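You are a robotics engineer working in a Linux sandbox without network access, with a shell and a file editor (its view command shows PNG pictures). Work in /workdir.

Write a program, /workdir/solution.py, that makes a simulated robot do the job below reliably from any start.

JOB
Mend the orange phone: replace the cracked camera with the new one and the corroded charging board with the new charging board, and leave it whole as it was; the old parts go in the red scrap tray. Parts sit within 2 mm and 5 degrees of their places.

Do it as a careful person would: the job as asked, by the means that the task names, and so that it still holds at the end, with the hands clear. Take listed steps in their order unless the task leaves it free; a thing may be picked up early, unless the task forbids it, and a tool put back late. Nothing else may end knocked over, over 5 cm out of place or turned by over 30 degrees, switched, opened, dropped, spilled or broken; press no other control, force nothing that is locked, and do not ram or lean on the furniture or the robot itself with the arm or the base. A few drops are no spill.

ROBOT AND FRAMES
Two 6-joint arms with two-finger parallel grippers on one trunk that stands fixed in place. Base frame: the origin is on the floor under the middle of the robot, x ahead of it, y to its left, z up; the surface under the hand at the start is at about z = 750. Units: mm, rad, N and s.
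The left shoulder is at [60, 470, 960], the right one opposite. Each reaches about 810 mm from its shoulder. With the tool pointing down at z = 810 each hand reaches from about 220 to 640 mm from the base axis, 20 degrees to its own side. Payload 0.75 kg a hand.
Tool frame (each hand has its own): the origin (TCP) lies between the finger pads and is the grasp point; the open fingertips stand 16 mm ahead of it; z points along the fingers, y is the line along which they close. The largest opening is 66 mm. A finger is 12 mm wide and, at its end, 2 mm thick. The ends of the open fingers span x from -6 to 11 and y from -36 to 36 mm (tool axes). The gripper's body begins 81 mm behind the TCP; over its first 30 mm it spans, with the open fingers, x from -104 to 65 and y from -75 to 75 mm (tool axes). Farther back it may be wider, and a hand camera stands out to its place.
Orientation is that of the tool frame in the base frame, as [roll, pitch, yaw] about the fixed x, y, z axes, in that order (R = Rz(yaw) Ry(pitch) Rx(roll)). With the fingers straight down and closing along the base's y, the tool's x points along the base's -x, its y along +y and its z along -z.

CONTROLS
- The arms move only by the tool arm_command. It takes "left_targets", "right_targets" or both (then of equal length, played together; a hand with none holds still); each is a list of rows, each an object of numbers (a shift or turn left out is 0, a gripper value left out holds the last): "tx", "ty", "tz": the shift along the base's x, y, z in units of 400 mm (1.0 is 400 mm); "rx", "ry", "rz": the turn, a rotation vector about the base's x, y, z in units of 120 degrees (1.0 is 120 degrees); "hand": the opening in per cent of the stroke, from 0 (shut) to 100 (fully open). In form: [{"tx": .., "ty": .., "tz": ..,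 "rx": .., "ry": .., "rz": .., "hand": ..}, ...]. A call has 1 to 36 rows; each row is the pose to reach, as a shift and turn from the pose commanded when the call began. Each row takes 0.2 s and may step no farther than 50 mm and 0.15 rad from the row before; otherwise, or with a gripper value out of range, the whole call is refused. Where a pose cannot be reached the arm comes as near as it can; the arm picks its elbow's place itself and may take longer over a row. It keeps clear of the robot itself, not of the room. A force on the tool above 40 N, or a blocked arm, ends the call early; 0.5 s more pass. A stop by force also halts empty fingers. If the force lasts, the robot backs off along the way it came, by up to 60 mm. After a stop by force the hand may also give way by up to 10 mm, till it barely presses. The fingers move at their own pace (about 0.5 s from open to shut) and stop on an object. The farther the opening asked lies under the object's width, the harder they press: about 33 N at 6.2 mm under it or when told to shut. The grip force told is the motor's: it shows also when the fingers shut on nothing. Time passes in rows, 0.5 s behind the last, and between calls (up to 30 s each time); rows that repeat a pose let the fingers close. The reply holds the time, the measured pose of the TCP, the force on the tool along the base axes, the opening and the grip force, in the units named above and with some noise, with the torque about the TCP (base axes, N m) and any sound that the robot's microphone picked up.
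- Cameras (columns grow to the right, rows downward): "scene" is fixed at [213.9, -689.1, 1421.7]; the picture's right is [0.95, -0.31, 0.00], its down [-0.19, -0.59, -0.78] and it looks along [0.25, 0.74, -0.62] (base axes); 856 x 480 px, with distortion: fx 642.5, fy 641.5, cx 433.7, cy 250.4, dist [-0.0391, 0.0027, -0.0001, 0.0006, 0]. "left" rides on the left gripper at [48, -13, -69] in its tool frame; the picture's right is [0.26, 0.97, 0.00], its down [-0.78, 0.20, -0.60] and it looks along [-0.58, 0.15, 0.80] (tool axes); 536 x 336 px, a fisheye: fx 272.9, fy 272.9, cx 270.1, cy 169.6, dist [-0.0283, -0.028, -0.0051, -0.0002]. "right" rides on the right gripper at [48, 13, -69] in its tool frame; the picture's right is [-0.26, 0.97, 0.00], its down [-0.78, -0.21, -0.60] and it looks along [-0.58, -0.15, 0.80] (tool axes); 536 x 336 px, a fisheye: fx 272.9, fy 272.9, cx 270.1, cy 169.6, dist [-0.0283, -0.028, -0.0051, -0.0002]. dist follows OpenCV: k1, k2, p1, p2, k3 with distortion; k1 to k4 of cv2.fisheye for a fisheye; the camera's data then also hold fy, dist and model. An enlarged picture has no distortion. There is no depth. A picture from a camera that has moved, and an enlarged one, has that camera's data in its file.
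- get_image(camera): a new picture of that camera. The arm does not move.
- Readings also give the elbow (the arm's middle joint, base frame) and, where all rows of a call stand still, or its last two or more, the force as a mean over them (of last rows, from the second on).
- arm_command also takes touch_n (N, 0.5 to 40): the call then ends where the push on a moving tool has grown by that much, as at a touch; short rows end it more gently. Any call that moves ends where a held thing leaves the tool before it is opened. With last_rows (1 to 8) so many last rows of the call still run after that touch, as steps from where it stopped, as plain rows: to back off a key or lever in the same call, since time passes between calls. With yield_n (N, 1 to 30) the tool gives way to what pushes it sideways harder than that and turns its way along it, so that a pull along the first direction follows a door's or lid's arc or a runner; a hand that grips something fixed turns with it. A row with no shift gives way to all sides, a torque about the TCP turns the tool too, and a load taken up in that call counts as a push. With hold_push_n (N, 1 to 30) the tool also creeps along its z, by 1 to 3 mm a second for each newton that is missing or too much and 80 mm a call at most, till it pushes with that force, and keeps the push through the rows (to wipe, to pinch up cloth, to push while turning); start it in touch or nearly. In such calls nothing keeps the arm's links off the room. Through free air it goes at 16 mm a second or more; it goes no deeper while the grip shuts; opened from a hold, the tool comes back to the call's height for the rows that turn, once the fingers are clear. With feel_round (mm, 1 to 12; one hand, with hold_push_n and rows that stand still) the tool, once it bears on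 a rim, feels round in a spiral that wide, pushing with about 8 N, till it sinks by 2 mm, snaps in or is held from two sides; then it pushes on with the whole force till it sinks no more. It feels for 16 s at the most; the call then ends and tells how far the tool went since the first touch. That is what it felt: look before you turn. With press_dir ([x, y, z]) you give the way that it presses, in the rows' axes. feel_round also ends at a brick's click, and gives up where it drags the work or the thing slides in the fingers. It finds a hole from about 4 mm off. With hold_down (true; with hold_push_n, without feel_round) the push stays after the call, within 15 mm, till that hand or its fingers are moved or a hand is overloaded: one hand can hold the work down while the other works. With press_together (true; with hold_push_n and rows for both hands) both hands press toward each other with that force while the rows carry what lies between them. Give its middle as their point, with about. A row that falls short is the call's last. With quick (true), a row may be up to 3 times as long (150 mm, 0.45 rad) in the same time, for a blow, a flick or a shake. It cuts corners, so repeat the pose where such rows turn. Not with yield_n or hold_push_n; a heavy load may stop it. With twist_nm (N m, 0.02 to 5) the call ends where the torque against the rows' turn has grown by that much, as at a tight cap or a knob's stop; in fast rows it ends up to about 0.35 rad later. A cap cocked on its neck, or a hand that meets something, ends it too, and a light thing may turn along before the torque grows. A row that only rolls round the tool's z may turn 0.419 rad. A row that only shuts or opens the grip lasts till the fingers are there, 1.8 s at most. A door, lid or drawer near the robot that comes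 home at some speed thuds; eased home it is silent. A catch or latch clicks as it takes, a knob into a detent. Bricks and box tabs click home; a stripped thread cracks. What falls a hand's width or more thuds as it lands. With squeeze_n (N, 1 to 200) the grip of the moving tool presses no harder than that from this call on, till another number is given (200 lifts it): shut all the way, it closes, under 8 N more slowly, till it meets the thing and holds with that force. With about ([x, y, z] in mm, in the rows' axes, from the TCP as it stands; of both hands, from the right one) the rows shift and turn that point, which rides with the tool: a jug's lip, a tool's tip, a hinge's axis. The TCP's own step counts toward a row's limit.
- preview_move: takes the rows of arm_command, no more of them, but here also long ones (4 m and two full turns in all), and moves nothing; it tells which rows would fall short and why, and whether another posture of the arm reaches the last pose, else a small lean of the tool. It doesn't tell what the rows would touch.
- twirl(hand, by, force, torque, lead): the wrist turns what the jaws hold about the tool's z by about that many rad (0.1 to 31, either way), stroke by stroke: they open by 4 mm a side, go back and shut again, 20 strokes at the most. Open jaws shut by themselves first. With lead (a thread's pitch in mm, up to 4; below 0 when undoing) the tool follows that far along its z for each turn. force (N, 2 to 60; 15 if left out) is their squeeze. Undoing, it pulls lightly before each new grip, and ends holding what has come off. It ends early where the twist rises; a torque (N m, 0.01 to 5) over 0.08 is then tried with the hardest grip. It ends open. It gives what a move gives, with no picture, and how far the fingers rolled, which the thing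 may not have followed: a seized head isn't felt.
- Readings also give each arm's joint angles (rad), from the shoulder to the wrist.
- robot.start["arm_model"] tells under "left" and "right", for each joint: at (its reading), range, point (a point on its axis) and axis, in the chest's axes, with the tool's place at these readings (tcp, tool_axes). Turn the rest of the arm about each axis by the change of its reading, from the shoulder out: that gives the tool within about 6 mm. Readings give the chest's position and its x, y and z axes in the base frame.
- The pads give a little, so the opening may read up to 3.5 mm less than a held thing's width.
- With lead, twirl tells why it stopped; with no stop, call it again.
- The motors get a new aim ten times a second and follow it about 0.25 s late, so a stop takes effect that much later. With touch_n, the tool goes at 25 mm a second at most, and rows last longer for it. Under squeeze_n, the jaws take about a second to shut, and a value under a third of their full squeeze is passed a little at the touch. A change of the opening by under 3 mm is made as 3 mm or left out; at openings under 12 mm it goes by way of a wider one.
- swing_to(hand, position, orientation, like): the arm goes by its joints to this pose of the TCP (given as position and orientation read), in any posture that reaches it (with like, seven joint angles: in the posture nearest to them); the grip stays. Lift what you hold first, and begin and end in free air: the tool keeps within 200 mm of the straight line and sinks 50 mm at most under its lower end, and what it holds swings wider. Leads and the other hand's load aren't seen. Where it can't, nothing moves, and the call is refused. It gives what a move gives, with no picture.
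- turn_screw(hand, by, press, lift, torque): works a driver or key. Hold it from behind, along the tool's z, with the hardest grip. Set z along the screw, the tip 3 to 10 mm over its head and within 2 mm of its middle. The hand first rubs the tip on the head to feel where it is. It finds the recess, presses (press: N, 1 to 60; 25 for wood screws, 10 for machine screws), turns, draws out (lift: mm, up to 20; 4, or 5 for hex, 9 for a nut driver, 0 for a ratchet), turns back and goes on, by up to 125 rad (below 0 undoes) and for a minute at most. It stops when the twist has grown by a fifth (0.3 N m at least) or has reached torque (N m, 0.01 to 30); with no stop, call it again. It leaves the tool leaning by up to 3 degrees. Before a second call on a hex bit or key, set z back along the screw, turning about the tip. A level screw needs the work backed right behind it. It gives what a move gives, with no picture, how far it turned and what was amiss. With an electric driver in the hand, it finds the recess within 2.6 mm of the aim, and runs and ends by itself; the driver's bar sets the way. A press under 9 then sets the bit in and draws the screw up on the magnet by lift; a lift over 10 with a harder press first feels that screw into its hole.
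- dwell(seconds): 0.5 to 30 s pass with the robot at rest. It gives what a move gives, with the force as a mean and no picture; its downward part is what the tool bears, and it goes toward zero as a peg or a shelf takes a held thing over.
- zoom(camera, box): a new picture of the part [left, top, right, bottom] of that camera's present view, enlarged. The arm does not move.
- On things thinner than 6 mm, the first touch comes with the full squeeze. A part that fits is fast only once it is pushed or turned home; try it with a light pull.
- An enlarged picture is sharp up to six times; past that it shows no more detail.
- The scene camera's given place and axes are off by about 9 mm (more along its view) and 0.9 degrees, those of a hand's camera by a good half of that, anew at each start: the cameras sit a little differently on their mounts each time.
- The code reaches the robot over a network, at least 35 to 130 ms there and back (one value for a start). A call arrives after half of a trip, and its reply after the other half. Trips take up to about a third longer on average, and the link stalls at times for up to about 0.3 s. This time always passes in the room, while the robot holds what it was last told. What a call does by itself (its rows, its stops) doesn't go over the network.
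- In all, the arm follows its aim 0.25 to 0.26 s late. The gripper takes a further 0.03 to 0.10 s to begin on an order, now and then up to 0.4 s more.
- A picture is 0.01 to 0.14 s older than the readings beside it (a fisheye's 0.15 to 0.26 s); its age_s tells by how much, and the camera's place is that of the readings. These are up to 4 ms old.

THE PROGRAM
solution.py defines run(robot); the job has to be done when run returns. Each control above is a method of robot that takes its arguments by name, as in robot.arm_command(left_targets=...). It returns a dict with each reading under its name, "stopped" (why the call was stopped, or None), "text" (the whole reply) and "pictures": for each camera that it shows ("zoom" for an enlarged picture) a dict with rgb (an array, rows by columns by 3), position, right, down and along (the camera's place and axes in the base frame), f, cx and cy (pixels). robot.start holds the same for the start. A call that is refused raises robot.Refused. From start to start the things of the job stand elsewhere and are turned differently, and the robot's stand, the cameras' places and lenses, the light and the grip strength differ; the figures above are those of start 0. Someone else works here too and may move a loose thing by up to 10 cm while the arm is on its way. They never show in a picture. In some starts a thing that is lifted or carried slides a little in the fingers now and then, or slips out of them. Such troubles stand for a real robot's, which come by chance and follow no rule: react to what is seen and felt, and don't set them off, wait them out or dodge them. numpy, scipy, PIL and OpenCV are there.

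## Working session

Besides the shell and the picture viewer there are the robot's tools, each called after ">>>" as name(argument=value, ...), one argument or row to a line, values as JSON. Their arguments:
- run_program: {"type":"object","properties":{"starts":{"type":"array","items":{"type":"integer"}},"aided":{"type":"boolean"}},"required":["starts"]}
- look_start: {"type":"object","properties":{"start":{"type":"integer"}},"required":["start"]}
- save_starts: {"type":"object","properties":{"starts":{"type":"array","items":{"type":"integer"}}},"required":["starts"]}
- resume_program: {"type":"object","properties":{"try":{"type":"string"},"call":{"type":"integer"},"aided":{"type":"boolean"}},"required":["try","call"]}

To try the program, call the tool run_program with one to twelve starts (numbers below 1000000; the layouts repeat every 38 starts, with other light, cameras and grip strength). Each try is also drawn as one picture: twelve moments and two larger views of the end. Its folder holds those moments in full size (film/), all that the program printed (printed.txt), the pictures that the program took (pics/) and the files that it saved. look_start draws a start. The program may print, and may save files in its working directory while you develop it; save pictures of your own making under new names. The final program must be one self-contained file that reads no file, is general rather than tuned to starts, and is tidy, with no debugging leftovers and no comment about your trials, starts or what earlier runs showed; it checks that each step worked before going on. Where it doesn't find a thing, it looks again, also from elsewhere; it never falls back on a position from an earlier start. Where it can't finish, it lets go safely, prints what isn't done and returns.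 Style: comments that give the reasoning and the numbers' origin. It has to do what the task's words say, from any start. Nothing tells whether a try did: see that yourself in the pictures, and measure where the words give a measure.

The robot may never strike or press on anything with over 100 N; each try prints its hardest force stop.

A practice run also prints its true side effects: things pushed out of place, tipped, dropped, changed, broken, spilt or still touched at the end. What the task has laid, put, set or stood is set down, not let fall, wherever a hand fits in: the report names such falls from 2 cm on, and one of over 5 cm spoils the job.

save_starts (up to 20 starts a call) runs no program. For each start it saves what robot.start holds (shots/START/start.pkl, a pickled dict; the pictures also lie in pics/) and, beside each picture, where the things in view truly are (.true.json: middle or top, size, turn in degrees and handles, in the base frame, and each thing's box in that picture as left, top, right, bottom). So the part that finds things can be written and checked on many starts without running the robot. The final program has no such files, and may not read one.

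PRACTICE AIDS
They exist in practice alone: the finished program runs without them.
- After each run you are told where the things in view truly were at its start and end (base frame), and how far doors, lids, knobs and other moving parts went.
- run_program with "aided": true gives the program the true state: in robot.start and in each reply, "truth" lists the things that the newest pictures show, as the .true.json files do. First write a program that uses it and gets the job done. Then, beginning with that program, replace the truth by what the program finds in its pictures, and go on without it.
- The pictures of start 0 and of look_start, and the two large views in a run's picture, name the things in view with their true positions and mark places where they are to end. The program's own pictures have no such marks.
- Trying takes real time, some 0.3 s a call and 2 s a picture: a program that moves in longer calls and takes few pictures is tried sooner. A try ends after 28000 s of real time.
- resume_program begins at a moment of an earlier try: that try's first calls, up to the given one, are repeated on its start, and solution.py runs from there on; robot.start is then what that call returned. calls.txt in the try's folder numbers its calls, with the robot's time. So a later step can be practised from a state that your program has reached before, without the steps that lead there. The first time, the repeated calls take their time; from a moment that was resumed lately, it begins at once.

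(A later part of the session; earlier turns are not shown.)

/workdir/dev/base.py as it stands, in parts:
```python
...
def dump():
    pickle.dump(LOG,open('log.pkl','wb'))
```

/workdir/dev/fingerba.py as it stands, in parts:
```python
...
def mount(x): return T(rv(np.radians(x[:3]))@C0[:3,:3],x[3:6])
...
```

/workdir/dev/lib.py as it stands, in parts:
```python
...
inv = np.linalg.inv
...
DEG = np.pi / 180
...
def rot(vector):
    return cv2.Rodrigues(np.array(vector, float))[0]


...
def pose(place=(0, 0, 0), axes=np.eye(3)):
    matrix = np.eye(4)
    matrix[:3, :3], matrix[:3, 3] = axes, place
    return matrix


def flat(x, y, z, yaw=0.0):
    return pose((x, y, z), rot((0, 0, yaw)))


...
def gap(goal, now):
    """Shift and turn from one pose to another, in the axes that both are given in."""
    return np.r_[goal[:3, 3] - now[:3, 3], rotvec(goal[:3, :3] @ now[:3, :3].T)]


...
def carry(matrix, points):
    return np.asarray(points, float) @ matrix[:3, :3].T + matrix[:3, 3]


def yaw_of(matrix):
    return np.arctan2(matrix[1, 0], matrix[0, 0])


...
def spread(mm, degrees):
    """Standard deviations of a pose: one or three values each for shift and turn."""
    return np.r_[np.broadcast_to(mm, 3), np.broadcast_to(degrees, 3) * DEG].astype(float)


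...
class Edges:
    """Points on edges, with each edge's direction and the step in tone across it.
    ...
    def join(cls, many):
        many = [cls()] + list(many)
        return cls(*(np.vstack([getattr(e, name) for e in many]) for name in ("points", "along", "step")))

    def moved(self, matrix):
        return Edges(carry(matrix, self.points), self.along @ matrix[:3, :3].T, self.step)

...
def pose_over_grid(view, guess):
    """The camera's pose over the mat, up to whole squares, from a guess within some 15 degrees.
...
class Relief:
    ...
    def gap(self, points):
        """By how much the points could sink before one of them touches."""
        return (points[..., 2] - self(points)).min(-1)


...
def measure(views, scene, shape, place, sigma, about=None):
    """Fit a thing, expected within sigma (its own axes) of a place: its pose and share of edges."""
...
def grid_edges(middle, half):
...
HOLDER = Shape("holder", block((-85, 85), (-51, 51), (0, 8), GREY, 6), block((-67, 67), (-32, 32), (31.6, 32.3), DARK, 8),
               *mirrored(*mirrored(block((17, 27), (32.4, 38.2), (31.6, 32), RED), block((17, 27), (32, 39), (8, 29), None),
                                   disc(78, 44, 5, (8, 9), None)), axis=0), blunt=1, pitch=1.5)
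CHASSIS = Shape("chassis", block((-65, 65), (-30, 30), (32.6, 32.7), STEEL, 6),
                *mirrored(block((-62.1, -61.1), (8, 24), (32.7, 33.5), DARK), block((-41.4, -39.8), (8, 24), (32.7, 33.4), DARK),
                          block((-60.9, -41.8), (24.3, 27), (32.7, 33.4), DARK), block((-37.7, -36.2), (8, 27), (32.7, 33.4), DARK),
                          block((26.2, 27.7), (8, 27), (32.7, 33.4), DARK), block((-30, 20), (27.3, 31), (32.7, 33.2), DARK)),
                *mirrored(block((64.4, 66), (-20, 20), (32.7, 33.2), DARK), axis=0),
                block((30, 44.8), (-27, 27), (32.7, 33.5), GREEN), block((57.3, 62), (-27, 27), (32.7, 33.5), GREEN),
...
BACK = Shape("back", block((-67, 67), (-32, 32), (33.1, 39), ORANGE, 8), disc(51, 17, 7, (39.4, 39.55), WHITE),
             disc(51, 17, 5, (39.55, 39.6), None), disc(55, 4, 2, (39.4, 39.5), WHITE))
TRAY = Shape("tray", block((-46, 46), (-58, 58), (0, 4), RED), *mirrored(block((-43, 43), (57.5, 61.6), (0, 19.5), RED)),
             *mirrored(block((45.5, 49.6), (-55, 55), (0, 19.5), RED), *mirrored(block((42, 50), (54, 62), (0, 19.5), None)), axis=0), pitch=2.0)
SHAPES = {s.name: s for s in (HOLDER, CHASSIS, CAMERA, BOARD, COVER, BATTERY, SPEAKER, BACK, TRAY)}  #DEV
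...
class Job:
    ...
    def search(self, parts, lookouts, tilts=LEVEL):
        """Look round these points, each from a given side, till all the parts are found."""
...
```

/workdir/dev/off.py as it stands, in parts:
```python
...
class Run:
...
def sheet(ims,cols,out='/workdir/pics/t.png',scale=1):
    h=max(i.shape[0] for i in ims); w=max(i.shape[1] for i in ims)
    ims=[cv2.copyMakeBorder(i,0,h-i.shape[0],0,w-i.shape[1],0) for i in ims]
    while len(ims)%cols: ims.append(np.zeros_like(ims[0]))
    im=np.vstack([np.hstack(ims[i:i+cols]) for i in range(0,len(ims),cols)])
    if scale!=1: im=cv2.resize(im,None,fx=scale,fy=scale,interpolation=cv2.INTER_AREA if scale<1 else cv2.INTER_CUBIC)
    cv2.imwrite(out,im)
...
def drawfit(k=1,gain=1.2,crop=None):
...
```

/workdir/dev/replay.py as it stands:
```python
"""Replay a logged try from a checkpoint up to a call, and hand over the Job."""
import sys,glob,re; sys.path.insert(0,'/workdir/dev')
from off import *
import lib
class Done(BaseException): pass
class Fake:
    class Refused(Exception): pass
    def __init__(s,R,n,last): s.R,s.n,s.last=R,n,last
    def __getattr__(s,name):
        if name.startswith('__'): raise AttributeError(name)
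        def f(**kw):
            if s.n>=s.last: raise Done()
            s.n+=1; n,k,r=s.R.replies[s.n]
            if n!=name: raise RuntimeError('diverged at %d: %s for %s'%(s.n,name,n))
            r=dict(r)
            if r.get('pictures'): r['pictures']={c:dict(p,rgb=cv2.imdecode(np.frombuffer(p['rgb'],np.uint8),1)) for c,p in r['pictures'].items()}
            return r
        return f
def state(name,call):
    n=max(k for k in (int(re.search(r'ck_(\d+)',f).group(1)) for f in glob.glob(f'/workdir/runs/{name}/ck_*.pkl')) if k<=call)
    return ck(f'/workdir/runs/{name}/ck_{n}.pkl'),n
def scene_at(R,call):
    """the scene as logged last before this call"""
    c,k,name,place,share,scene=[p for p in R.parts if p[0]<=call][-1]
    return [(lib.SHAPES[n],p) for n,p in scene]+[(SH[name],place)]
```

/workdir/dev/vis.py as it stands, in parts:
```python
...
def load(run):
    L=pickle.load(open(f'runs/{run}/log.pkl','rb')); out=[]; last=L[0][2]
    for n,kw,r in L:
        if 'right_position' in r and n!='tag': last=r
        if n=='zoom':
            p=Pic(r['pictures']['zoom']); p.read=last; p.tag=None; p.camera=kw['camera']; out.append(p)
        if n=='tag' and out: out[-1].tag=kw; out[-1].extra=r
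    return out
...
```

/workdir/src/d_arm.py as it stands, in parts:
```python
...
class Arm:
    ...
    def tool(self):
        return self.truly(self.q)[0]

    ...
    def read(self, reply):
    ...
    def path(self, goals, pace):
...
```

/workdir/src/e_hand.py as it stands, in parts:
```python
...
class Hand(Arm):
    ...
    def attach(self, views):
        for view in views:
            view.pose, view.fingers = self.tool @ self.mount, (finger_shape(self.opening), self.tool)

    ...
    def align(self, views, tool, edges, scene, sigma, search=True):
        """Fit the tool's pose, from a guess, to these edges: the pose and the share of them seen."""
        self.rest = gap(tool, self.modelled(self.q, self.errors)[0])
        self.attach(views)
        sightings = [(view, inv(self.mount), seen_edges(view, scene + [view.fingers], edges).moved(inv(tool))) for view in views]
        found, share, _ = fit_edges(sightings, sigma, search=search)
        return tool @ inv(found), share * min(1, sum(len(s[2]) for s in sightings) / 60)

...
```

```bash
cd /workdir && cat > /tmp/mk.py <<'E'
import sys; sys.path.insert(0,'/workdir/dev')
from replay import *
cases={0:(277,[278]),2:(276,[277,280]),3:(225,[226,229,232]),5:(79,[80,83]),8:(262,[263,266]),9:(311,[312,315,318]),10:(322,[323,326]),13:(316,[317,320]),14:(283,[284,287,290,293,296])}
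out=[]
for s,(m,calls) in cases.items():
    name='019_start%d'%s; R=Run(name)
    job,n=state(name,m if s!=5 else 200)
    right,left=job.hands
    if s==5: left.errors[:]=0; left.looks=[]; left.rest[:]=0
    left.errors[6:12]=right.errors[6:12]
    # calibrate again from the logged pictures
    txt=open(f'/workdir/runs/{name}/out.txt').read()
    g=re.search(r'\[%d\] mount \[(.*?)\] \[(.*?)\]'%m,txt); p=np.array(g.group(1).split(),float); r=np.array(g.group(2).split(),float)*DEG
    if s!=5: left.mount=pose(p,rot(-r)@left.mount[:3,:3])
    for c in calls:
        k=max(i for i in R.replies if i<c and R.replies[i][0]!='zoom'); left.read(R.replies[k][2])
        scene=scene_at(R,c) if s!=5 else [(BACK,job.phone),(HOLDER,job.phone),(CHASSIS,job.phone)]
        g=re.search(r'\[%d\] located left \[(.*?)\] \[(.*?)\]'%c,txt); a=np.array(g.group(1).split(),float)-np.array(g.group(2).split(),float)
        print(s,c,left.tool[:3,3]-a,len(scene))
        out.append((s,c,copy.deepcopy(left),R.views[c],[(sh.name,p) for sh,p in scene],job.phone))
pickle.dump(out,open('/tmp/cases.pkl','wb'))
E
python3 /tmp/mk.py
```

```text
0 278 [-0.07  0.02 -0.2 ] 11
2 277 [-0.02  0.06  0.05] 11
2 280 [-0.02  0.05  0.05] 11
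3 226 [ 0.89  0.27 -4.54] 11
3 229 [ 0.83  0.31 -4.55] 11
3 232 [ 0.92  0.2  -4.55] 11
5 80 [0.11 0.11 0.21] 3
5 83 [0.1  0.1  0.22] 3
8 263 [ 0.01 -0.03  0.49] 11
8 266 [ 0.01 -0.03  0.46] 11
9 312 [-0.03  0.03 -0.1 ] 11
9 315 [-0.04  0.03 -0.11] 11
9 318 [-0.05  0.04 -0.09] 11
10 323 [-0.05 -0.    0.29] 11
10 326 [-0.06  0.    0.28] 11
13 317 [0.   0.08 0.09] 11
13 320 [0.   0.09 0.1 ] 11
14 284 [-0.02 -0.03 -0.26] 11
14 287 [-0.02 -0.03 -0.3 ] 11
14 290 [-0.03 -0.03 -0.24] 11
14 293 [-0.01 -0.02 -0.27] 11
14 296 [-0.03 -0.03 -0.24] 11
```

```bash
cd /workdir && cat > /tmp/t2.py <<'E'
import sys,time; sys.path.insert(0,'/workdir/dev')
from replay import *
C=pickle.load(open('/tmp/cases.pkl','rb'))
ims=[]
for s,c,h,v,scene,phone in C:
    scene=[(lib.SHAPES[n],p) for n,p in scene]; guess=h.tool
    fixed=[(sh,p) for sh,p in scene if abs(p-phone).max()<1e-6]
    grid=grid_edges(guess[:2,3],70+guess[2,3])
    res=[]
    for things in (fixed,scene):
        th=Edges.join(sh.edges.moved(p) for sh,p in things); e=Edges.join([th,grid])
        for ee in (th,e):
            t,sh=h.align([v],guess,ee,scene,spread(5,2.2))
            t,sh=h.align([v],t,e,scene,spread(2,0.7))
            t,sh=h.align([v],t,e,scene,spread(1,0.35),False)
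            g=gap(t,guess); res.append('%.2f %s'%(sh,np.r_[g[:3],g[3:]/DEG].round(0).astype(int)))
    print(s,c,' | '.join(res),len(LAST['fit'][1]))
    ims+=drawfit()
sheet(ims[:12],3,scale=0.7)
E
python3 /tmp/t2.py
```

```text
0 278 0.77 [12 -7  4  1  1 -3] | 0.77 [12 -7  4  1  1 -3] | 0.87 [11 -7  4  1  1 -2] | 0.87 [11 -7  4  1  1 -2] 4263
2 277 0.74 [ 6 -8  4 -2 -1  0] | 0.74 [ 6 -8  4 -2 -1  0] | 0.83 [ 5 -7  3 -2 -1  0] | 0.83 [ 5 -7  3 -2 -1  0] 3990
2 280 0.75 [ 6 -7  4 -2 -1  0] | 0.75 [ 6 -7  4 -2 -1  0] | 0.82 [ 6 -6  3 -2 -2  0] | 0.82 [ 6 -6  3 -2 -2  0] 3446
3 226 0.83 [5 2 7 2 3 2] | 0.83 [5 2 7 2 3 2] | 0.89 [5 2 7 2 3 2] | 0.89 [5 2 7 2 3 2] 4049
3 229 0.80 [5 1 7 2 3 2] | 0.80 [5 1 7 2 3 2] | 0.86 [4 1 7 1 3 2] | 0.86 [4 1 7 1 3 2] 3538
3 232 0.81 [5 3 7 2 3 2] | 0.81 [5 3 7 2 3 2] | 0.89 [5 3 7 2 3 2] | 0.89 [5 3 7 2 3 2] 4061
5 80 0.76 [ 9  0  2  1  2 -2] | 0.75 [ 9  0  2  1  2 -2] | 0.76 [ 9  0  2  1  2 -2] | 0.75 [ 9  0  2  1  2 -2] 1101
5 83 0.71 [10  0  3  1  2 -2] | 0.71 [10  0  3  1  2 -2] | 0.71 [10  0  3  1  2 -2] | 0.71 [10  0  3  1  2 -2] 1053
8 263 0.80 [ -2 -11   4  -1   0   2] | 0.80 [ -2 -11   4  -1   0   2] | 0.88 [ -2 -10   4  -2   0   2] | 0.88 [ -2 -11   4  -2   0   2] 4144
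8 266 0.81 [ -2 -10   4  -1   0   2] | 0.81 [ -2 -10   4  -1   0   2] | 0.88 [ -2 -10   4  -1   0   2] | 0.88 [ -2 -10   4  -1   0   2] 3650
9 312 0.54 [  8  -3 -15  -2  -2   3] | 0.81 [ 0  5  2 -2  1  5] | 0.89 [-1  5  2 -2  1  5] | 0.89 [-1  5  2 -2  1  5] 3711
9 315 0.79 [-1  6  2 -2  1  5] | 0.79 [-1  6  2 -2  1  5] | 0.87 [-1  6  1 -2  1  5] | 0.87 [-1  6  1 -2  1  5] 3520
9 318 0.84 [ 0  5  2 -2  1  4] | 0.84 [ 0  5  2 -2  1  4] | 0.91 [ 0  5  1 -2  1  4] | 0.91 [ 0  5  1 -2  1  4] 3699
10 323 0.78 [ 4 -1  4  3  1 -2] | 0.78 [ 4 -1  4  3  1 -2] | 0.86 [ 4 -1  3  3  0 -2] | 0.86 [ 4 -1  3  3  0 -2] 4240
10 326 0.80 [ 4 -3  4  3  1 -2] | 0.80 [ 4 -3  4  3  1 -2] | 0.86 [ 4 -2  3  2  1 -2] | 0.86 [ 4 -2  3  2  1 -2] 3743
13 317 0.69 [ 0  1  1  0  0 -1] | 0.68 [ 0  1  1  0  0 -1] | 0.83 [-1  1  1  0  0 -1] | 0.83 [-1  2  0  0  0 -1] 3830
13 320 0.73 [ 0  1  1  0  0 -1] | 0.73 [ 0  1  1  0  0 -1] | 0.82 [-1  1  0  0  0 -1] | 0.82 [-1  1  0  0  0 -1] 3226
14 284 0.73 [ 6  5  3  2  1 -3] | 0.73 [ 6  5  3  2  1 -3] | 0.82 [ 5  6  2  2  1 -2] | 0.82 [ 5  6  2  2  1 -2] 4037
14 287 0.73 [ 4  5  3  2  1 -3] | 0.73 [ 4  5  3  2  1 -3] | 0.81 [ 4  5  2  1  1 -3] | 0.81 [ 4  5  2  1  1 -3] 3615
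14 290 0.79 [ 6  6  2  2  1 -3] | 0.78 [ 6  6  2  2  1 -3] | 0.86 [ 6  6  2  2  1 -2] | 0.86 [ 6  6  2  2  1 -2] 3762
14 293 0.70 [ 6  5  3  2  1 -3] | 0.70 [ 6  5  3  2  1 -3] | 0.84 [ 5  6  2  2  1 -3] | 0.84 [ 5  6  2  2  1 -3] 4218
14 296 0.76 [ 6  6  3  2  1 -3] | 0.77 [ 6  6  3  2  1 -3] | 0.85 [ 6  6  2  2  1 -3] | 0.85 [ 6  6  2  2  1 -3] 3719
```

```bash
cd /workdir && for r in runs/019_start* runs/018* runs/017*; do grep -H "located" $r/out.txt | awk '$NF<0.62' | grep -v left | cut -c1-150; done | head -40; echo; for r in runs/019_start*; do grep -m1 "located" $r/out.txt; done; grep -c squares runs/019*/out.txt
```

```text
runs/019_start13/out.txt:[231] located right [455.09   6.12  29.91] [ 0.29  0.47 -0.32] [ 0.   -0.06 -0.01] 0.57
runs/019_start3/out.txt:[876] located right [505.47 -87.43  74.24] [-0.71 -0.24  0.73] [-0.13  0.47 -0.93] 0.61
runs/017_start0/out.txt:[9] located right [ 316.84 -142.89  133.24] [-12.66 -10.49  -3.36] [-2.74 -4.    0.86] 0.59
runs/017_start3/out.txt:[9] located right [ 340.67 -122.07  135.59] [ 9.37 10.33 -1.01] [-2.38  0.47  8.47] 0.57

[10] located right [ 328.37 -185.68   91.87] [ 4.37 12.72 -2.63] [-1.84 -6.41  2.12] 0.87
[10] located right [ 323.8  -186.22   95.11] [ 2.   10.48  0.31] [ 1.35 -0.48  3.05] 0.82
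[10] located right [ 327.88 -197.66   91.34] [ 5.28  0.34 -3.06] [-2.72 -2.91  6.44] 0.71
[10] located right [ 328.02 -192.61   96.21] [2.62 5.99 1.61] [ 2.35  2.08 -3.18] 0.72
[10] located right [ 323.45 -193.4    94.27] [ 1.45  6.   -0.23] [2.57 0.07 2.13] 0.82
[10] located right [ 323.79 -208.89   94.73] [  0.59 -10.29   0.13] [ 1.94 -2.78 -3.6 ] 0.86
[10] located right [ 323.83 -192.83   89.68] [ 0.43  4.97 -5.02] [-0.64 -4.32  9.52] 0.63
[10] located right [ 326.05 -186.4    94.48] [ 4.65 10.6  -1.22] [-2.32 -2.79  2.24] 0.93
[10] located right [ 328.55 -201.5    93.95] [ 5.25 -3.3  -0.95] [-2.62  1.98  0.34] 0.92
[10] located right [ 325.95 -191.32   93.12] [ 1.55  6.38 -1.79] [ 0.55 -2.03  4.72] 0.78
[10] located right [ 329.21 -194.93   94.99] [ 5.91  3.87 -1.01] [-1.97  0.51 -0.98] 0.87
[10] located right [ 323.68 -190.88   95.35] [0.38 6.82 1.45] [ 4.66  2.21 -1.44] 0.86
runs/019_start0/out.txt:2
runs/019_start1/out.txt:1
runs/019_start10/out.txt:3
runs/019_start13/out.txt:3
runs/019_start14/out.txt:5
runs/019_start2/out.txt:3
runs/019_start3/out.txt:4
runs/019_start5/out.txt:3
runs/019_start6/out.txt:1
runs/019_start7/out.txt:1
runs/019_start8/out.txt:3
runs/019_start9/out.txt:4
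```

```bash
cd /workdir && for s in 7 2 3; do grep -m5 "located" runs/019_start$s/out.txt; done; cat > /tmp/t3.py <<'E'
import sys,time; sys.path.insert(0,'/workdir/dev')
from replay import *
ims=[]
for s in (0,1,2,3,5,6,7,8,9,10,13,14):
    name='019_start%d'%s; R=Run(name); job,n=state(name,200); h=job.hands[0]
    h.errors[:]=0; h.rest[:]=0; h.looks=[]
    h.read(R.replies[max(i for i in R.replies if i<10 and R.replies[i][0]!='zoom')][2]); v=R.views[10]; guess=h.tool
    e=grid_edges(guess[:2,3],70+guess[2,3]); res=[]
    h.attach([v]); cam=pose_over_grid(v,guess@h.mount)
    for k,start in enumerate((guess,guess,None if cam is None else cam@inv(h.mount),None if cam is None else cam@inv(h.mount))):
        if start is None: continue
        t=start
        if k<2: t,sh=h.align([v],t,e,[],spread(6,(2.2,4)[k]))
        if k<3: t,sh=h.align([v],t,e,[],spread(2,0.7))
        t,sh=h.align([v],t,e,[],spread(1,0.35),False)
        g=gap(t,guess); g[:2]=(g[:2]+12.5)%25-12.5; res.append('%.2f %s'%(sh,np.r_[g[:3],g[3:]/DEG].round(1)))
    print(s,' | '.join(res),len(LAST['fit'][1])); ims+=drawfit()
sheet([ims[i] for i in (2,3,6,0)],2)
E
python3 /tmp/t3.py
```

```text
[10] located right [ 325.95 -191.32   93.12] [ 1.55  6.38 -1.79] [ 0.55 -2.03  4.72] 0.78
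[13] located right [ 397.09 -144.05  115.54] [1.58 2.34 0.66] [-1.53  1.32 -0.07] 0.94
[16] located right [418.47 -91.08 103.68] [-0.62 -1.46 -0.59] [ 0.23 -0.21  0.03] 0.94
[19] located right [ 435.4  -113.84  105.04] [ 1.89 -1.38  0.61] [-1.66  0.26 -0.07] 0.94
[22] located right [421.01 -80.91  80.52] [-0.79 -0.32 -0.87] [0.46 0.05 0.14] 0.98
[10] located right [ 323.79 -208.89   94.73] [  0.59 -10.29   0.13] [ 1.94 -2.78 -3.6 ] 0.86
[13] located right [ 385.34 -142.69  114.25] [-2.86  3.   -1.15] [-1.27 -0.52 -0.49] 0.94
[16] located right [ 414.34 -112.73  104.01] [ 0.54 -0.74  0.13] [0.06 0.43 0.24] 0.97
[19] located right [ 427.9  -141.8   105.92] [ 0.31 -0.86  0.45] [-0.33 -0.8  -0.06] 0.94
[22] located right [ 419.07 -100.84   80.63] [ 0.02  0.15 -0.26] [-0.36  0.28 -0.02] 0.99
[10] located right [ 323.83 -192.83   89.68] [ 0.43  4.97 -5.02] [-0.64 -4.32  9.52] 0.63
[13] located right [ 391.86 -151.19  121.16] [3.15 2.97 4.48] [-0.42  3.06  0.17] 0.88
[16] located right [457.55 -94.89 103.17] [-3.   -2.61 -2.17] [-0.23 -1.4  -0.14] 0.92
[19] located right [ 481.   -123.31  105.66] [ 3.06 -0.9   0.77] [-1.25  2.22 -0.11] 0.92
[22] located right [461.52 -76.65  80.95] [-2.06 -0.81 -0.9 ] [ 0.66 -1.06  0.07] 0.94
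0 0.91 [  5.7 -10.9  -2.3  -2.6  -5.5   2.2] | 0.91 [  5.7 -10.9  -2.3  -2.6  -5.5   2.2] | 0.30 [  3.6 -11.8  -2.9  -1.4  -6.9   1.7] | 0.25 [  3.6 -11.9  -2.9  -1.4  -6.9   1.6] 22
1 0.84 [ 1.5 10.6 -0.2  1.3 -0.8  3.1] | 0.84 [ 1.5 10.6 -0.2  1.3 -0.8  3.1] | 0.80 [ 2.3 10.4  1.4  1.7 -0.6  2.9] | 0.83 [ 2.9 10.3  1.5  1.9 -0.6  2.7] 189
2 0.88 [ 0.2 -9.  -0.4  1.3 -3.1 -3.6] | 0.88 [ 0.2 -9.  -0.4  1.3 -3.1 -3.6] | 0.17 [  0.8 -11.1   0.3   2.9  -2.6  -4.4] | 0.15 [  0.8 -11.2   0.3   2.9  -2.6  -4.5] 17
3 0.78 [ 4.2  7.1 -1.3 -1.5 -1.3  9.3] | 0.78 [ 4.2  7.1 -1.3 -1.5 -1.3  9.3] | 0.52 [-0.   3.7 -5.   0.4 -4.   9.3] | 0.43 [ 0.3  4.  -4.7  0.4 -4.3  9.2] 47
5 0.94 [ 4.6 10.8 -1.4 -2.4 -2.8  2.3] | 0.94 [ 4.6 10.8 -1.4 -2.4 -2.8  2.3] | 0.95 [ 3.6 10.5  0.8 -1.9 -2.8  2.2] | 0.93 [ 5.4  9.4  1.9 -1.2 -2.8  2. ] 289
6 0.91 [ 5.1 -3.  -1.2 -2.8  1.9  0.3] | 0.91 [ 5.1 -3.  -1.2 -2.8  1.9  0.3] | 0.94 [ 5.3 -3.7  1.  -2.   2.   0.2] | 0.94 [ 6.4 -4.4  1.  -1.6  1.9  0. ] 134
7 0.89 [ 3.3  9.1 -1.4 -0.9 -0.8  4.8] | 0.89 [ 3.3  9.1 -1.4 -0.9 -0.8  4.8] | 0.58 [ 1.1  5.3 -1.1  1.5 -2.3  4.7] | 0.53 [ 1.   5.6 -1.2  1.5 -2.4  4.4] 50
8 0.86 [ 5.6  4.6 -1.2 -2.3  0.3 -1. ] | 0.86 [ 5.6  4.6 -1.2 -2.3  0.3 -1. ] | 0.18 [ 7.   4.4 -0.2 -1.7  0.7 -1.5] | 0.13 [ 6.6  4.1 -0.6 -1.7  0.9 -1.6] 14
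9 0.88 [-0.2  8.3  1.   3.9  1.9 -1.4] | 0.88 [-0.2  8.3  1.   3.9  1.9 -1.4] | 0.08 [ 1.4  6.8  1.8  5.1  2.7 -2.2] | 0.07 [ 1.4  6.7  1.8  5.1  2.7 -2.2] 7
10 0.88 [ 8.1  3.2 -2.3 -4.3 -1.1  6.6] | 0.88 [ 8.1  3.2 -2.3 -4.3 -1.1  6.6] | 0.50 [ 4.1  1.2 -3.6 -2.7 -3.1  6.4] | 0.38 [ 4.2  1.3 -3.4 -2.7 -3.3  6.2] 41
13 0.73 [ 2.   7.3  0.5  1.8  1.6 -3.3] | 0.73 [ 2.   7.3  0.5  1.8  1.6 -3.3] | 0.28 [ 3.6  5.3  2.9  3.1  1.8 -3.6] | 0.17 [ 3.1  5.   2.5  3.2  2.1 -3.8] 20
14 0.85 [ 1.8  8.2 -0.4  1.4  0.3  2.1] | 0.85 [ 1.8  8.2 -0.4  1.4  0.3  2.1] | 0.05 [ 0.7  4.5  0.   3.9 -0.4  1.7] | 0.00 [ 0.7  4.   0.2  3.8 -0.4  1.6] 5
```

```bash
cd /workdir && show(){ awk -F'[][]' -v a=$2 -v b=$3 '$2>=a && $2<=b' runs/019_start$1/out.txt | cut -c1-170; echo; }; show 5 30 125 | grep -v "settle"
```

```text
[31] located right [344.94 -81.82 115.46] [ 0.13 -0.04  0.06] [ 0.1  -0.05 -0.02] 0.78
[31] spot new camera [-149.84  145.35   10.14] yaw -79.5 tilt 0.1 |true [-49. 145.  11.] 0 0 0.63 0.69
[31] spot new camera [-155.6   136.71   11.44] yaw 93.5 tilt 0.1 |true [-49. 145.  11.] 0 0 0.55 0.64
[31] spot new camera [-50.06 143.75  12.1 ] yaw 179.8 tilt 0.4 |true [-49. 145.  11.] 0 0 0.86 0.64
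[31] spot new camera [-155.19  126.49   12.78] yaw 92.0 tilt 0.2 |true [-49. 145.  11.] 0 0 0.65 0.62
[31] spot new camera [-155.28  129.78   11.12] yaw -87.8 tilt 0.2 |true [-49. 145.  11.] 0 0 0.69 0.60
[31] spot new camera [-153.45  143.01   11.09] yaw -0.1 tilt 0.1 |true [-49. 145.  11.] 0 0 0.57 0.75
[31] spot new camera [-49.99 143.81  11.97] yaw -0.2 tilt 0.4 |true [-49. 145.  11.] 0 0 0.86 0.74
[31] spot new camera [-149.81  145.05   10.83] yaw -169.6 tilt 0.1 |true [-49. 145.  11.] 0 0 0.64 0.72
[31] spot new camera [-147.27  126.54   10.59] yaw -162.6 tilt 0.2 |true [-49. 145.  11.] 0 0 0.53 0.62
[31] spot new camera [-153.54  123.39   11.04] yaw -179.8 tilt 0.3 |true [-49. 145.  11.] 0 0 0.43 0.61
[35] located right [382.13 -48.18  64.53] [ 0.33 -0.19  0.1 ] [0.08 0.26 0.07] 0.78
[39] located right [391.67 -62.62  65.46] [-0.16 -0.05 -0.16] [-0.06 -0.14  0.  ] 0.79
[39] spot new camera [-49.91 144.3   11.98] yaw -89.6 tilt 0.3 |true [-49. 145.  11.] 0 0 0.83 0.56
[39] spot new camera [-68.95 145.75  12.74] yaw 169.5 tilt 0.1 |true [-49. 145.  11.] 0 0 0.22 0.52
[39] spot new camera [-50.62 145.71  11.37] yaw -76.0 tilt 0.1 |true [-49. 145.  11.] 0 0 0.33 0.44
[39] spot new camera [-65.08 145.21  11.41] yaw 92.2 tilt 0.1 |true [-49. 145.  11.] 0 0 0.31 0.39
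[39] spot new camera [-63.95 146.15  11.01] yaw -154.0 tilt 0.1 |true [-49. 145.  11.] 0 0 0.16 0.34
[39] inspected new camera [-49.38 144.26  11.01] yaw -90.0 tilt 0.1 |true [-49. 145.  11.] 0 0 0.93
[39] spot new charging board [-111.11  146.     10.45] yaw 2.2 tilt 0.6 |true [-111.  147.   11.] 2 0 0.98 1.00
[39] spot new charging board [-111.11  145.99   10.47] yaw 2.2 tilt 0.6 |true [-111.  147.   11.] 2 0 0.98 0.58
[39] spot new charging board [-153.58  141.17   10.8 ] yaw -89.8 tilt 0.3 |true [-111.  147.   11.] 2 0 0.33 0.47
[39] spot new charging board [-162.17  162.57   10.07] yaw 141.2 tilt 0.2 |true [-111.  147.   11.] 2 0 0.30 0.45
[39] spot new charging board [-129.43  189.6    11.04] yaw 41.5 tilt 0.1 |true [-111.  147.   11.] 2 0 0.22 0.45
[39] spot new charging board [-111.1   146.     10.44] yaw 2.2 tilt 0.6 |true [-111.  147.   11.] 2 0 0.98 0.98
[39] spot new charging board [-111.11  146.     10.44] yaw 2.2 tilt 0.6 |true [-111.  147.   11.] 2 0 0.98 0.81
[39] spot new charging board [-162.1   161.79   12.62] yaw 140.9 tilt 0.3 |true [-111.  147.   11.] 2 0 0.29 0.48
[39] spot new charging board [-153.59  141.53   10.13] yaw -89.8 tilt 0.3 |true [-111.  147.   11.] 2 0 0.33 0.47
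[39] spot new charging board [-153.56  171.03   11.31] yaw -89.9 tilt 0.6 |true [-111.  147.   11.] 2 0 0.34 0.44
[42] located right [317.89 -46.21  72.25] [ 0.3  -0.04  0.12] [ 0.08  0.16 -0.06] 0.78
[45] located right [330.74 -62.64  73.76] [-0.33 -0.3  -0.17] [ 0.06 -0.1   0.04] 0.84
[45] spot new charging board [-111.03  145.88   11.  ] yaw 2.3 tilt 0.2 |true [-111.  147.   11.] 2 0 0.92 0.95
[45] spot new charging board [-114.56  156.28   11.23] yaw 21.6 tilt 0.2 |true [-111.  147.   11.] 2 0 0.15 0.54
[45] spot new charging board [-109.81  154.68   11.39] yaw -20.1 tilt 0.1 |true [-111.  147.   11.] 2 0 0.16 0.45
[45] spot new charging board [-98.67 156.79  11.17] yaw -19.9 tilt 0.1 |true [-111.  147.   11.] 2 0 0.16 0.44
[45] spot new charging board [-129.73  145.15   11.02] yaw 2.2 tilt 0.4 |true [-111.  147.   11.] 2 0 0.38 0.43
[45] inspected new charging board [-111.09  145.87   10.91] yaw 2.3 tilt 0.3 |true [-111.  147.   11.] 2 0 0.93
[48] located right [458.89 -74.09 115.33] [-0.24  0.15  0.2 ] [-0.26  0.13 -0.01] 0.81
[48] spot scrap tray [ 99.4  107.48  -0.93] yaw 55.4 tilt 1.5 |true [ 99. 107.   0.] -35 0 0.90 0.66
[48] spot scrap tray [ 93.52 119.97  -0.44] yaw -33.8 tilt 0.1 |true [ 99. 107.   0.] -35 0 0.26 0.60
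[48] spot scrap tray [ 99.42 107.51  -0.98] yaw -124.6 tilt 1.5 |true [ 99. 107.   0.] -35 0 0.91 0.57
[48] spot scrap tray [ 93.28 118.95  -0.28] yaw 145.8 tilt 0.0 |true [ 99. 107.   0.] -35 0 0.26 0.49
[48] spot scrap tray [117.85 112.28  -0.5 ] yaw -37.0 tilt 0.3 |true [ 99. 107.   0.] -35 0 0.33 0.44
[48] spot scrap tray [ 99.21 107.75  -1.15] yaw 55.4 tilt 1.3 |true [ 99. 107.   0.] -35 0 0.91 0.65
[48] spot scrap tray [ 94.11 120.11  -0.79] yaw -33.9 tilt 0.1 |true [ 99. 107.   0.] -35 0 0.26 0.60
[48] spot scrap tray [ 99.3  107.71  -1.2 ] yaw -124.6 tilt 1.3 |true [ 99. 107.   0.] -35 0 0.90 0.56
[48] spot scrap tray [ 96.46 124.19   0.24] yaw 145.3 tilt 0.4 |true [ 99. 107.   0.] -35 0 0.64 0.50
[48] spot scrap tray [118.17 114.94   0.02] yaw -36.1 tilt 0.3 |true [ 99. 107.   0.] -35 0 0.19 0.45
[51] located right [493.58 -77.7  111.41] [-0.39 -0.05  0.07] [ 0.05 -0.17 -0.07] 0.83
[54] located right [ 514.81 -120.77  110.58] [ 0.49  0.23 -0.3 ] [-0.2   0.22  0.02] 0.84
[54] spot scrap tray [ 97.   118.05  -0.22] yaw -35.1 tilt 0.1 |true [ 99. 107.   0.] -35 0 0.45 0.62
[54] spot scrap tray [ 99.15 107.02  -0.65] yaw -124.6 tilt 1.3 |true [ 99. 107.   0.] -35 0 0.98 0.57
[54] spot scrap tray [ 99.04 107.19  -0.71] yaw 55.6 tilt 1.0 |true [ 99. 107.   0.] -35 0 0.95 0.53
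[54] spot scrap tray [ 98.4  117.97  -1.63] yaw 144.9 tilt 0.1 |true [ 99. 107.   0.] -35 0 0.46 0.46
[54] spot scrap tray [ 82.93 118.15  -0.81] yaw 55.2 tilt 0.2 |true [ 99. 107.   0.] -35 0 0.95 0.44
[54] inspected scrap tray [ 98.76 107.44  -0.39] yaw 55.6 tilt 2.0 |true [ 99. 107.   0.] -35 0 0.92
[57] located right [495.77 -76.89 111.58] [-0.25 -0.13  0.18] [ 0.1  -0.12  0.07] 0.82
[60] located right [ 513.89 -121.68  111.02] [0.23 0.33 0.04] [-0.1   0.14 -0.11] 0.84
[60] spot scrap tray [ 97.08 117.82  -0.33] yaw -35.1 tilt 0.1 |true [ 99. 107.   0.] -35 0 0.44 0.63
[60] spot scrap tray [ 99.29 107.19  -1.33] yaw -124.4 tilt 1.0 |true [ 99. 107.   0.] -35 0 0.98 0.60
[60] spot scrap tray [ 98.95 107.07  -0.58] yaw 55.5 tilt 1.1 |true [ 99. 107.   0.] -35 0 0.96 0.57
[60] spot scrap tray [ 99.12 118.18  -2.05] yaw 144.9 tilt 0.1 |true [ 99. 107.   0.] -35 0 0.43 0.48
[60] spot scrap tray [ 81.55 116.38  -0.56] yaw 55.2 tilt 0.4 |true [ 99. 107.   0.] -35 0 0.95 0.45
[60] inspected scrap tray [ 98.74 107.38  -0.99] yaw -124.7 tilt 0.5 |true [ 99. 107.   0.] -35 0 1.00
[63] located right [ 257.69 -162.71  117.66] [ 0.45  0.05 -0.01] [ 0.24 -0.14  0.01] 0.89
[66] located right [ 335.76 -333.22  117.85] [-0.03  0.14 -0.01] [-0.03 -0.22  0.04] 0.9
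[69] located right [ 451.67 -327.7   114.28] [-0.21 -0.64  0.25] [ 0.12  0.22 -0.  ] 0.85
[79] mount [ 39.46 -14.81 -60.63] [ 0.1   0.02 -0.13] 0.9819444444444444 [0.11 0.13 0.13] [0.07 0.11 0.05]
[80] squares [0.43 0.2  0.39 0.17 0.35 0.27 0.42 0.38 0.26]
[80] located left [316.54 -52.61  88.19] [  9.23 -13.97  -8.54] [-6.28  0.12 -4.43] 0.39
[83] squares [0.43 0.37 0.43 0.16 0.18 0.32 0.3  0.36 0.27]
[83] located left [355.3    0.63  90.82] [ 6.42  4.37 -4.81] [-2.73  0.67 -1.82] 0.47
[86] located left [227.33 -57.58 123.02] [ 4.56 -0.66  7.22] [ 3.83 -0.18 -0.14] 0.76
[89] located left [279.78  60.03 118.26] [ 5.99 -0.63  2.15] [-0.29  0.8  -1.24] 0.72
[92] located left [425.83  62.45 120.32] [ 1.13 -6.56  3.99] [-0.49  0.01  0.29] 0.77
[92] spot scrap tray [ 78.45 106.15  -1.52] yaw 145.3 tilt 0.2 |true [ 99. 107.   0.] -35 0 0.66 0.47
[92] spot scrap tray [ 67.81 112.82   7.81] yaw -34.5 tilt 2.1 |true [ 99. 107.   0.] -35 0 0.66 0.39
[92] spot scrap tray [ 82.6  103.04  -0.09] yaw 145.4 tilt 1.4 |true [ 99. 107.   0.] -35 0 0.63 0.48
[92] spot scrap tray [ 68.66 112.24   6.83] yaw -34.6 tilt 1.7 |true [ 99. 107.   0.] -35 0 0.66 0.40
[92] spot scrap tray [ 95.27 123.62  -1.06] yaw -36.6 tilt 3.7 |true [ 99. 107.   0.] -35 0 0.65 0.33
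[95] located left [472.68  75.71 112.04] [-0.18 -1.64  1.05] [ 1.27 -1.06  0.23] 0.76
[98] located left [359.85 -17.06 112.79] [ 4.39 -1.55  0.68] [-0.09  1.11 -0.15] 0.83
[98] spot scrap tray [ 97.91 106.37  -0.88] yaw -124.5 tilt 0.2 |true [ 99. 107.   0.] -35 0 0.98 0.75
[98] spot scrap tray [ 84.73 106.    -0.45] yaw 145.4 tilt 0.1 |true [ 99. 107.   0.] -35 0 0.45 0.63
[98] spot scrap tray [ 82.04 103.03   0.91] yaw 145.1 tilt 1.4 |true [ 99. 107.   0.] -35 0 0.63 0.60
[98] spot scrap tray [ 82.63 102.46   0.15] yaw -34.8 tilt 1.1 |true [ 99. 107.   0.] -35 0 0.59 0.58
[98] spot scrap tray [ 99.82 105.04  -1.05] yaw 55.3 tilt 1.2 |true [ 99. 107.   0.] -35 0 0.96 0.53
[98] inspected scrap tray [ 98.72 105.5   -1.33] yaw -124.7 tilt 0.2 |true [ 99. 107.   0.] -35 0 0.99
[101] located left [476.88  71.69 111.82] [-1.44 -1.27 -0.15] [ 0.48 -0.26  0.13] 0.77
[104] located left [364.64 -17.26 111.81] [1.45 1.42 0.39] [-0.47  0.26 -0.25] 0.84
[104] spot scrap tray [ 97.92 106.33  -0.9 ] yaw -124.5 tilt 0.2 |true [ 99. 107.   0.] -35 0 0.99 0.72
[104] spot scrap tray [ 82.59 102.52   0.36] yaw 145.2 tilt 1.0 |true [ 99. 107.   0.] -35 0 0.61 0.63
[104] spot scrap tray [ 82.59 102.52   0.35] yaw 145.2 tilt 1.0 |true [ 99. 107.   0.] -35 0 0.61 0.62
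[104] spot scrap tray [ 82.23 102.89   0.84] yaw -34.9 tilt 1.2 |true [ 99. 107.   0.] -35 0 0.63 0.57
[104] spot scrap tray [ 99.98 104.69  -1.4 ] yaw 55.2 tilt 1.0 |true [ 99. 107.   0.] -35 0 0.98 0.51
[104] inspected scrap tray [ 98.76 105.42  -1.38] yaw -124.7 tilt 0.1 |true [ 99. 107.   0.] -35 0 1.00
[107] located left [380.47  19.14 115.94] [-1.03 -0.69  0.04] [ 0.52 -0.6   0.01] 0.77
[107] spot scrap tray [-16.36   7.79  37.9 ] yaw -91.7 tilt 0.4 |true [ 99. 107.   0.] -35 0 0.25 0.51
[107] spot scrap tray [-15.93   3.87  36.85] yaw 86.0 tilt 0.7 |true [ 99. 107.   0.] -35 0 0.22 0.45
[107] spot scrap tray [-16.14   6.79  37.46] yaw -92.4 tilt 0.3 |true [ 99. 107.   0.] -35 0 0.26 0.51
[107] spot scrap tray [-15.98   3.5   37.  ] yaw 85.9 tilt 1.0 |true [ 99. 107.   0.] -35 0 0.24 0.46
[110] located left [482.17  86.57 115.25] [-0.69 -0.56  0.26] [-0.02  0.17  0.19] 0.72
[110] spot scrap tray [ 97.91 107.28  -0.31] yaw -124.5 tilt 0.1 |true [ 99. 107.   0.] -35 0 0.97 0.81
[110] spot scrap tray [ 99.33 105.2   -1.38] yaw -125.0 tilt 0.4 |true [ 99. 107.   0.] -35 0 0.98 0.69
[110] spot scrap tray [ 82.05 102.41   0.71] yaw 145.1 tilt 0.9 |true [ 99. 107.   0.] -35 0 0.64 0.60
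[110] spot scrap tray [ 82.2  102.24   0.48] yaw -34.9 tilt 0.8 |true [ 99. 107.   0.] -35 0 0.62 0.54
[110] spot scrap tray [ 79.46 108.12  -0.25] yaw 144.3 tilt 0.1 |true [ 99. 107.   0.] -35 0 0.42 0.51
[110] spot scrap tray [ 99.75 106.02  -0.68] yaw -125.4 tilt 1.2 |true [ 99. 107.   0.] -35 0 0.95 0.84
[110] spot scrap tray [ 81.7  102.86   1.23] yaw 145.0 tilt 1.1 |true [ 99. 107.   0.] -35 0 0.63 0.65
[110] spot scrap tray [ 80.18 106.41  -1.35] yaw -35.6 tilt 0.1 |true [ 99. 107.   0.] -35 0 0.42 0.59
[110] spot scrap tray [ 82.27 102.15   0.37] yaw -34.9 tilt 0.7 |true [ 99. 107.   0.] -35 0 0.61 0.57
[110] spot scrap tray [ 99.89 107.26  -0.04] yaw 55.5 tilt 1.3 |true [ 99. 107.   0.] -35 0 0.93 0.52
[113] located left [486.61  92.05 110.12] [-0.3  -0.33 -0.77] [ 0.13 -0.02  0.07] 0.75
[116] located left [362.97 -11.6  112.15] [1.43 0.23 0.55] [-0.08  0.43 -0.18] 0.84
[116] spot scrap tray [ 97.85 107.46  -0.21] yaw -124.6 tilt 0.2 |true [ 99. 107.   0.] -35 0 0.99 0.83
[116] spot scrap tray [ 85.62 107.23  -0.55] yaw 145.4 tilt 0.1 |true [ 99. 107.   0.] -35 0 0.43 0.64
[116] spot scrap tray [ 85.16 107.86  -0.14] yaw -34.6 tilt 0.2 |true [ 99. 107.   0.] -35 0 0.36 0.60
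[116] spot scrap tray [ 85.41 107.9   -0.28] yaw -34.8 tilt 0.3 |true [ 99. 107.   0.] -35 0 0.44 0.56
[116] spot scrap tray [ 93.62 112.01   2.02] yaw 56.2 tilt 1.7 |true [ 99. 107.   0.] -35 0 0.75 0.54
[116] inspected scrap tray [100.41 105.67  -1.07] yaw 56.0 tilt 0.7 |true [ 99. 107.   0.] -35 0 1.00
[116] ==== STEP 12 phone back aside real 395
[116] PLAN aside right grip [0. 0.] 0 lean 0 phone back [   0.25 -105.     -0.  ] yaw -0.0 tilt 0.0  2.2
[121] located right [ 330.3  -252.73   94.25] [0.04 0.77 0.08] [-0.2  -0.05  0.03] 0.83
[124] located right [ 454.22 -188.02   74.46] [-0.15 -0.22  0.58] [ 0.17  0.14 -0.09] 0.88
[124] see phone back [ 0.    0.02 33.04] yaw 0.1 tilt 0.1 off [ 0.    0.02 -0.06] |true [ 0.  0. 33.] 0 0 0.92
```

```bash
cd /workdir && grep -h "see scrap tray" runs/019_start*/out.txt | cut -c1-120; cat > /tmp/t4.py <<'E'
import sys,time; sys.path.insert(0,'/workdir/dev')
from replay import *
ims=[]
R=Run('019_start5')
c,k,name,place,share,scene=[p for p in R.parts if p[0]==60 and p[1]=='inspected'][0]
V=[R.views[57],R.views[60]]; scene=[(lib.SHAPES[n],p) for n,p in scene]
m=carry(place,TRAY.foot); p=flat(*m[:2],0,yaw_of(place))
q,s=measure(V,scene,TRAY,place,spread(.02,.02)); print(s); ims+=drawfit()
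q,s=measure(V,scene,TRAY,p,spread((1, 1, 0.01), (0.01, 0.01, 2))); print(s,q[:3,3]-p[:3,3]); ims+=drawfit()
sheet(ims,2)
E
python3 /tmp/t4.py
```

```text
[177] see scrap tray [ 70.64 144.56  -0.04] yaw 89.9 tilt 0.0 |true [ 70. 145.   0.] 0 0 0.90
[298] see scrap tray [ 69.27 147.19  -0.03] yaw 90.3 tilt 0.0 |true [ 70. 145.   0.] 0 0 0.38
[348] see scrap tray [ 70.4  144.56  -0.08] yaw -90.1 tilt 0.0 |true [ 70. 145.   0.] 0 0 0.97
[185] see scrap tray [ 65.52 128.26   0.01] yaw 77.7 tilt 0.0 |true [ 65. 128.   0.] 168 0 0.99
[251] see scrap tray [ 65.13 127.59   0.05] yaw 77.7 tilt 0.1 |true [ 65. 128.   0.] 168 0 0.97
[173] see scrap tray [ 70.52 144.65  -0.04] yaw 89.9 tilt 0.1 |true [ 70. 145.   0.] 0 0 0.97
[351] see scrap tray [ 71.7  141.61  -0.01] yaw 90.2 tilt 0.1 |true [ 70. 145.   0.] 0 0 0.43
[395] see scrap tray [ 69.21 144.45  -0.02] yaw -89.8 tilt 0.0 |true [ 70. 145.   0.] 0 0 0.82
[175] see scrap tray [ 70.52 144.94  -0.03] yaw 89.9 tilt 0.0 |true [ 70. 145.   0.] 0 0 0.91
[201] see scrap tray [ 70.29 144.88  -0.01] yaw 90.0 tilt 0.0 |true [ 70. 145.   0.] 0 0 0.89
[315] see scrap tray [ 69.34 144.94  -0.06] yaw 90.1 tilt 0.0 |true [ 70. 145.   0.] 0 0 1.00
[177] see scrap tray [ 70.94 147.76  -0.02] yaw 90.0 tilt 0.0 |true [ 70. 145.   0.] 0 0 0.75
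[306] see scrap tray [ 69.29 144.87   0.03] yaw 90.1 tilt 0.1 |true [ 70. 145.   0.] 0 0 0.96
[315] see scrap tray [ 90.87 137.15   0.  ] yaw 7.6 tilt 0.0 |true [ 90. 137.   0.] -82 0 0.79
[612] see scrap tray [ 89.9  137.03  -0.02] yaw 7.6 tilt 0.0 |true [ 90. 137.   0.] -83 0 0.79
[260] see scrap tray [ 98.52 107.29  -0.02] yaw 55.3 tilt 0.0 |true [ 99. 107.   0.] -35 0 0.78
[350] see scrap tray [ 98.82 107.76  -0.06] yaw 55.2 tilt 0.0 |true [ 99. 107.   0.] -35 0 0.85
[178] see scrap tray [ 98.84 104.26  -0.02] yaw -128.4 tilt 0.0 |true [ 99. 104.   0.] -39 0 0.91
[246] see scrap tray [ 99.09 104.21  -0.11] yaw -128.5 tilt 0.0 |true [ 99. 104.   0.] -39 0 0.93
[170] see scrap tray [ 40.3  139.78   0.  ] yaw 160.7 tilt 0.0 |true [ 40. 139.   0.] 251 0 1.00
[256] see scrap tray [ 40.17 139.68  -0.  ] yaw 160.8 tilt 0.1 |true [ 40. 139.   0.] 251 0 0.98
[182] see scrap tray [ 71.01 144.61  -0.03] yaw 89.8 tilt 0.0 |true [ 70. 145.   0.] 0 0 0.93
[322] see scrap tray [ 70.14 144.5   -0.07] yaw 89.9 tilt 0.1 |true [ 70. 145.   0.] 0 0 0.98
[204] see scrap tray [ 70.63 144.71  -0.03] yaw 90.0 tilt 0.0 |true [ 70. 145.   0.] 0 0 0.88
[338] see scrap tray [ 69.27 144.98  -0.03] yaw 90.1 tilt 0.0 |true [ 70. 145.   0.] 0 0 0.99
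1.0
0.6405797101449275 [-0.09 -0.48 -0.  ]
```

View /workdir/pics/t.png

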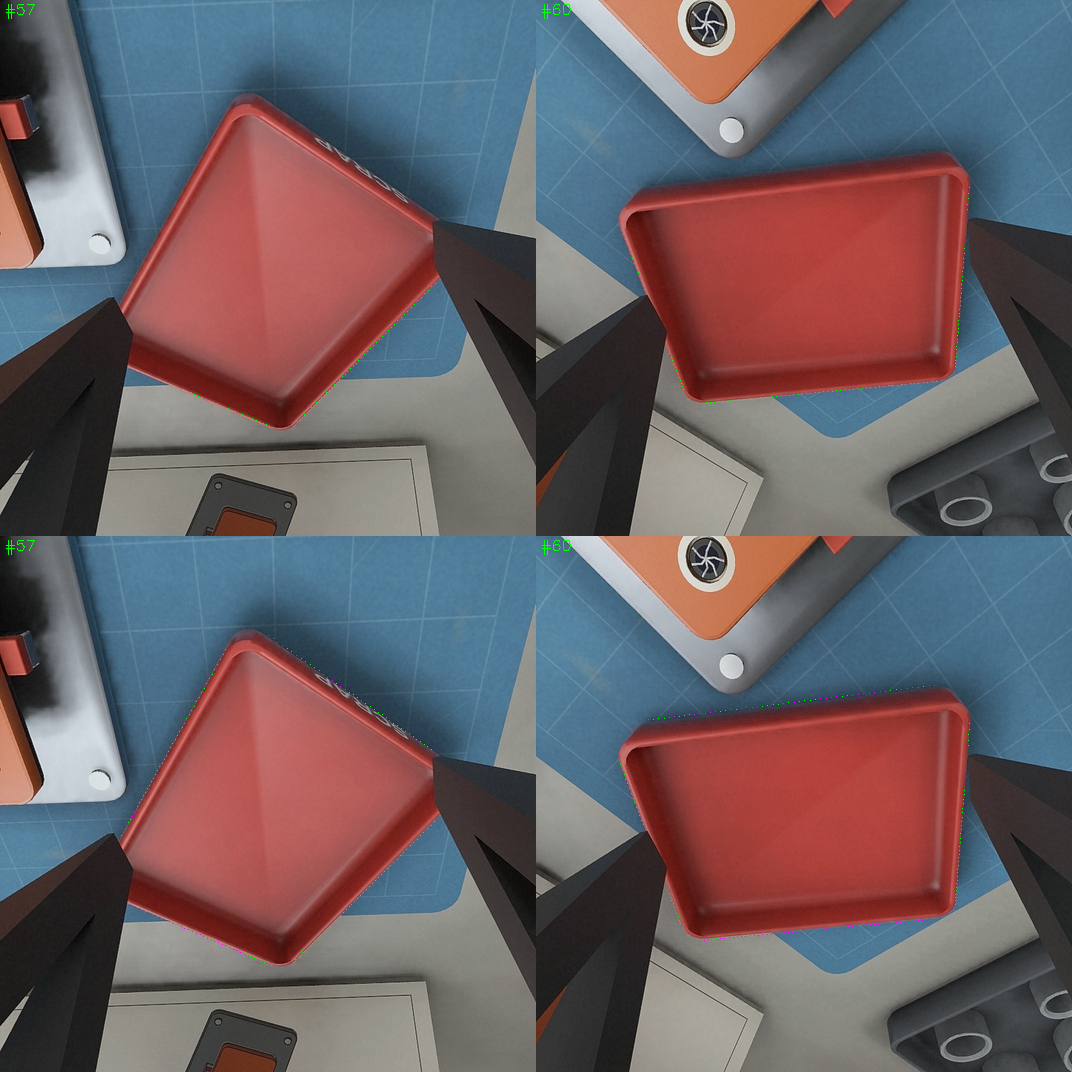

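```bash
cd /workdir && cat > /tmp/t5.py <<'E'
import sys,time; sys.path.insert(0,'/workdir/dev')
from replay import *
D=[]
for s in (0,1,2,3,5,6,7,8,9,10,13,14):
    R=Run('019_start%d'%s)
    for c,k,name,place,share,scene in R.parts:
        if name=='scrap tray' and k in('see','inspected'):
            V=[R.views[n] for n in sorted(R.views) if n<=c and R.views[n].known]
            V=V[-2:] if k=='see' else [V[-3],V[-1]]
            t=[t for t in V[-1].truth if t['name']=='scrap tray']; ch=[t for v in R.views.values() for t in v.truth or [] if t['name']=='phone chassis'][0]
            ph=[p for n,p in scene if n=='holder'][0]
            if not t: continue
            t=t[0]; p=ph@flat(t['centre'][0]-ch['centre'][0],t['centre'][1]-ch['centre'][1],0,(t['yaw']+90+90)*DEG)
            for v in V: v.truth=None
            D.append((s,c,k,V,scene,p))
print(t,len(D))
pickle.dump(D,open('/tmp/tray.pkl','wb'))
E
python3 /tmp/t5.py; nproc; cat > /tmp/t6.py <<'E'
import sys,time; sys.path.insert(0,'/workdir/dev')
from replay import *
D=pickle.load(open('/tmp/tray.pkl','rb'))
ims=[]
for s,c,k,V,scene,p in D:
    if (s,c) in ((0,298),(10,351),(2,177),(5,260)):
        scene=[(lib.SHAPES[n],q) for n,q in scene]
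        q,sh=measure(V,scene,TRAY,p,spread(.02,.02)); print(s,c,sh); ims+=drawfit()[:1]
sheet(ims,2)
E
python3 /tmp/t6.py
```

```text
{'name': 'scrap tray', 'centre': [520.0, 51.0, 760.0], 'size': [100.0, 124.0, 20.0], 'yaw': -90.0, 'tilt': 0, 'foot_top_z': [750.0, 770.0]} 44
2
0 298 0.21693121693121692
2 177 0.6267605633802817
5 260 0.6458333333333334
10 351 0.08333333333333333
```

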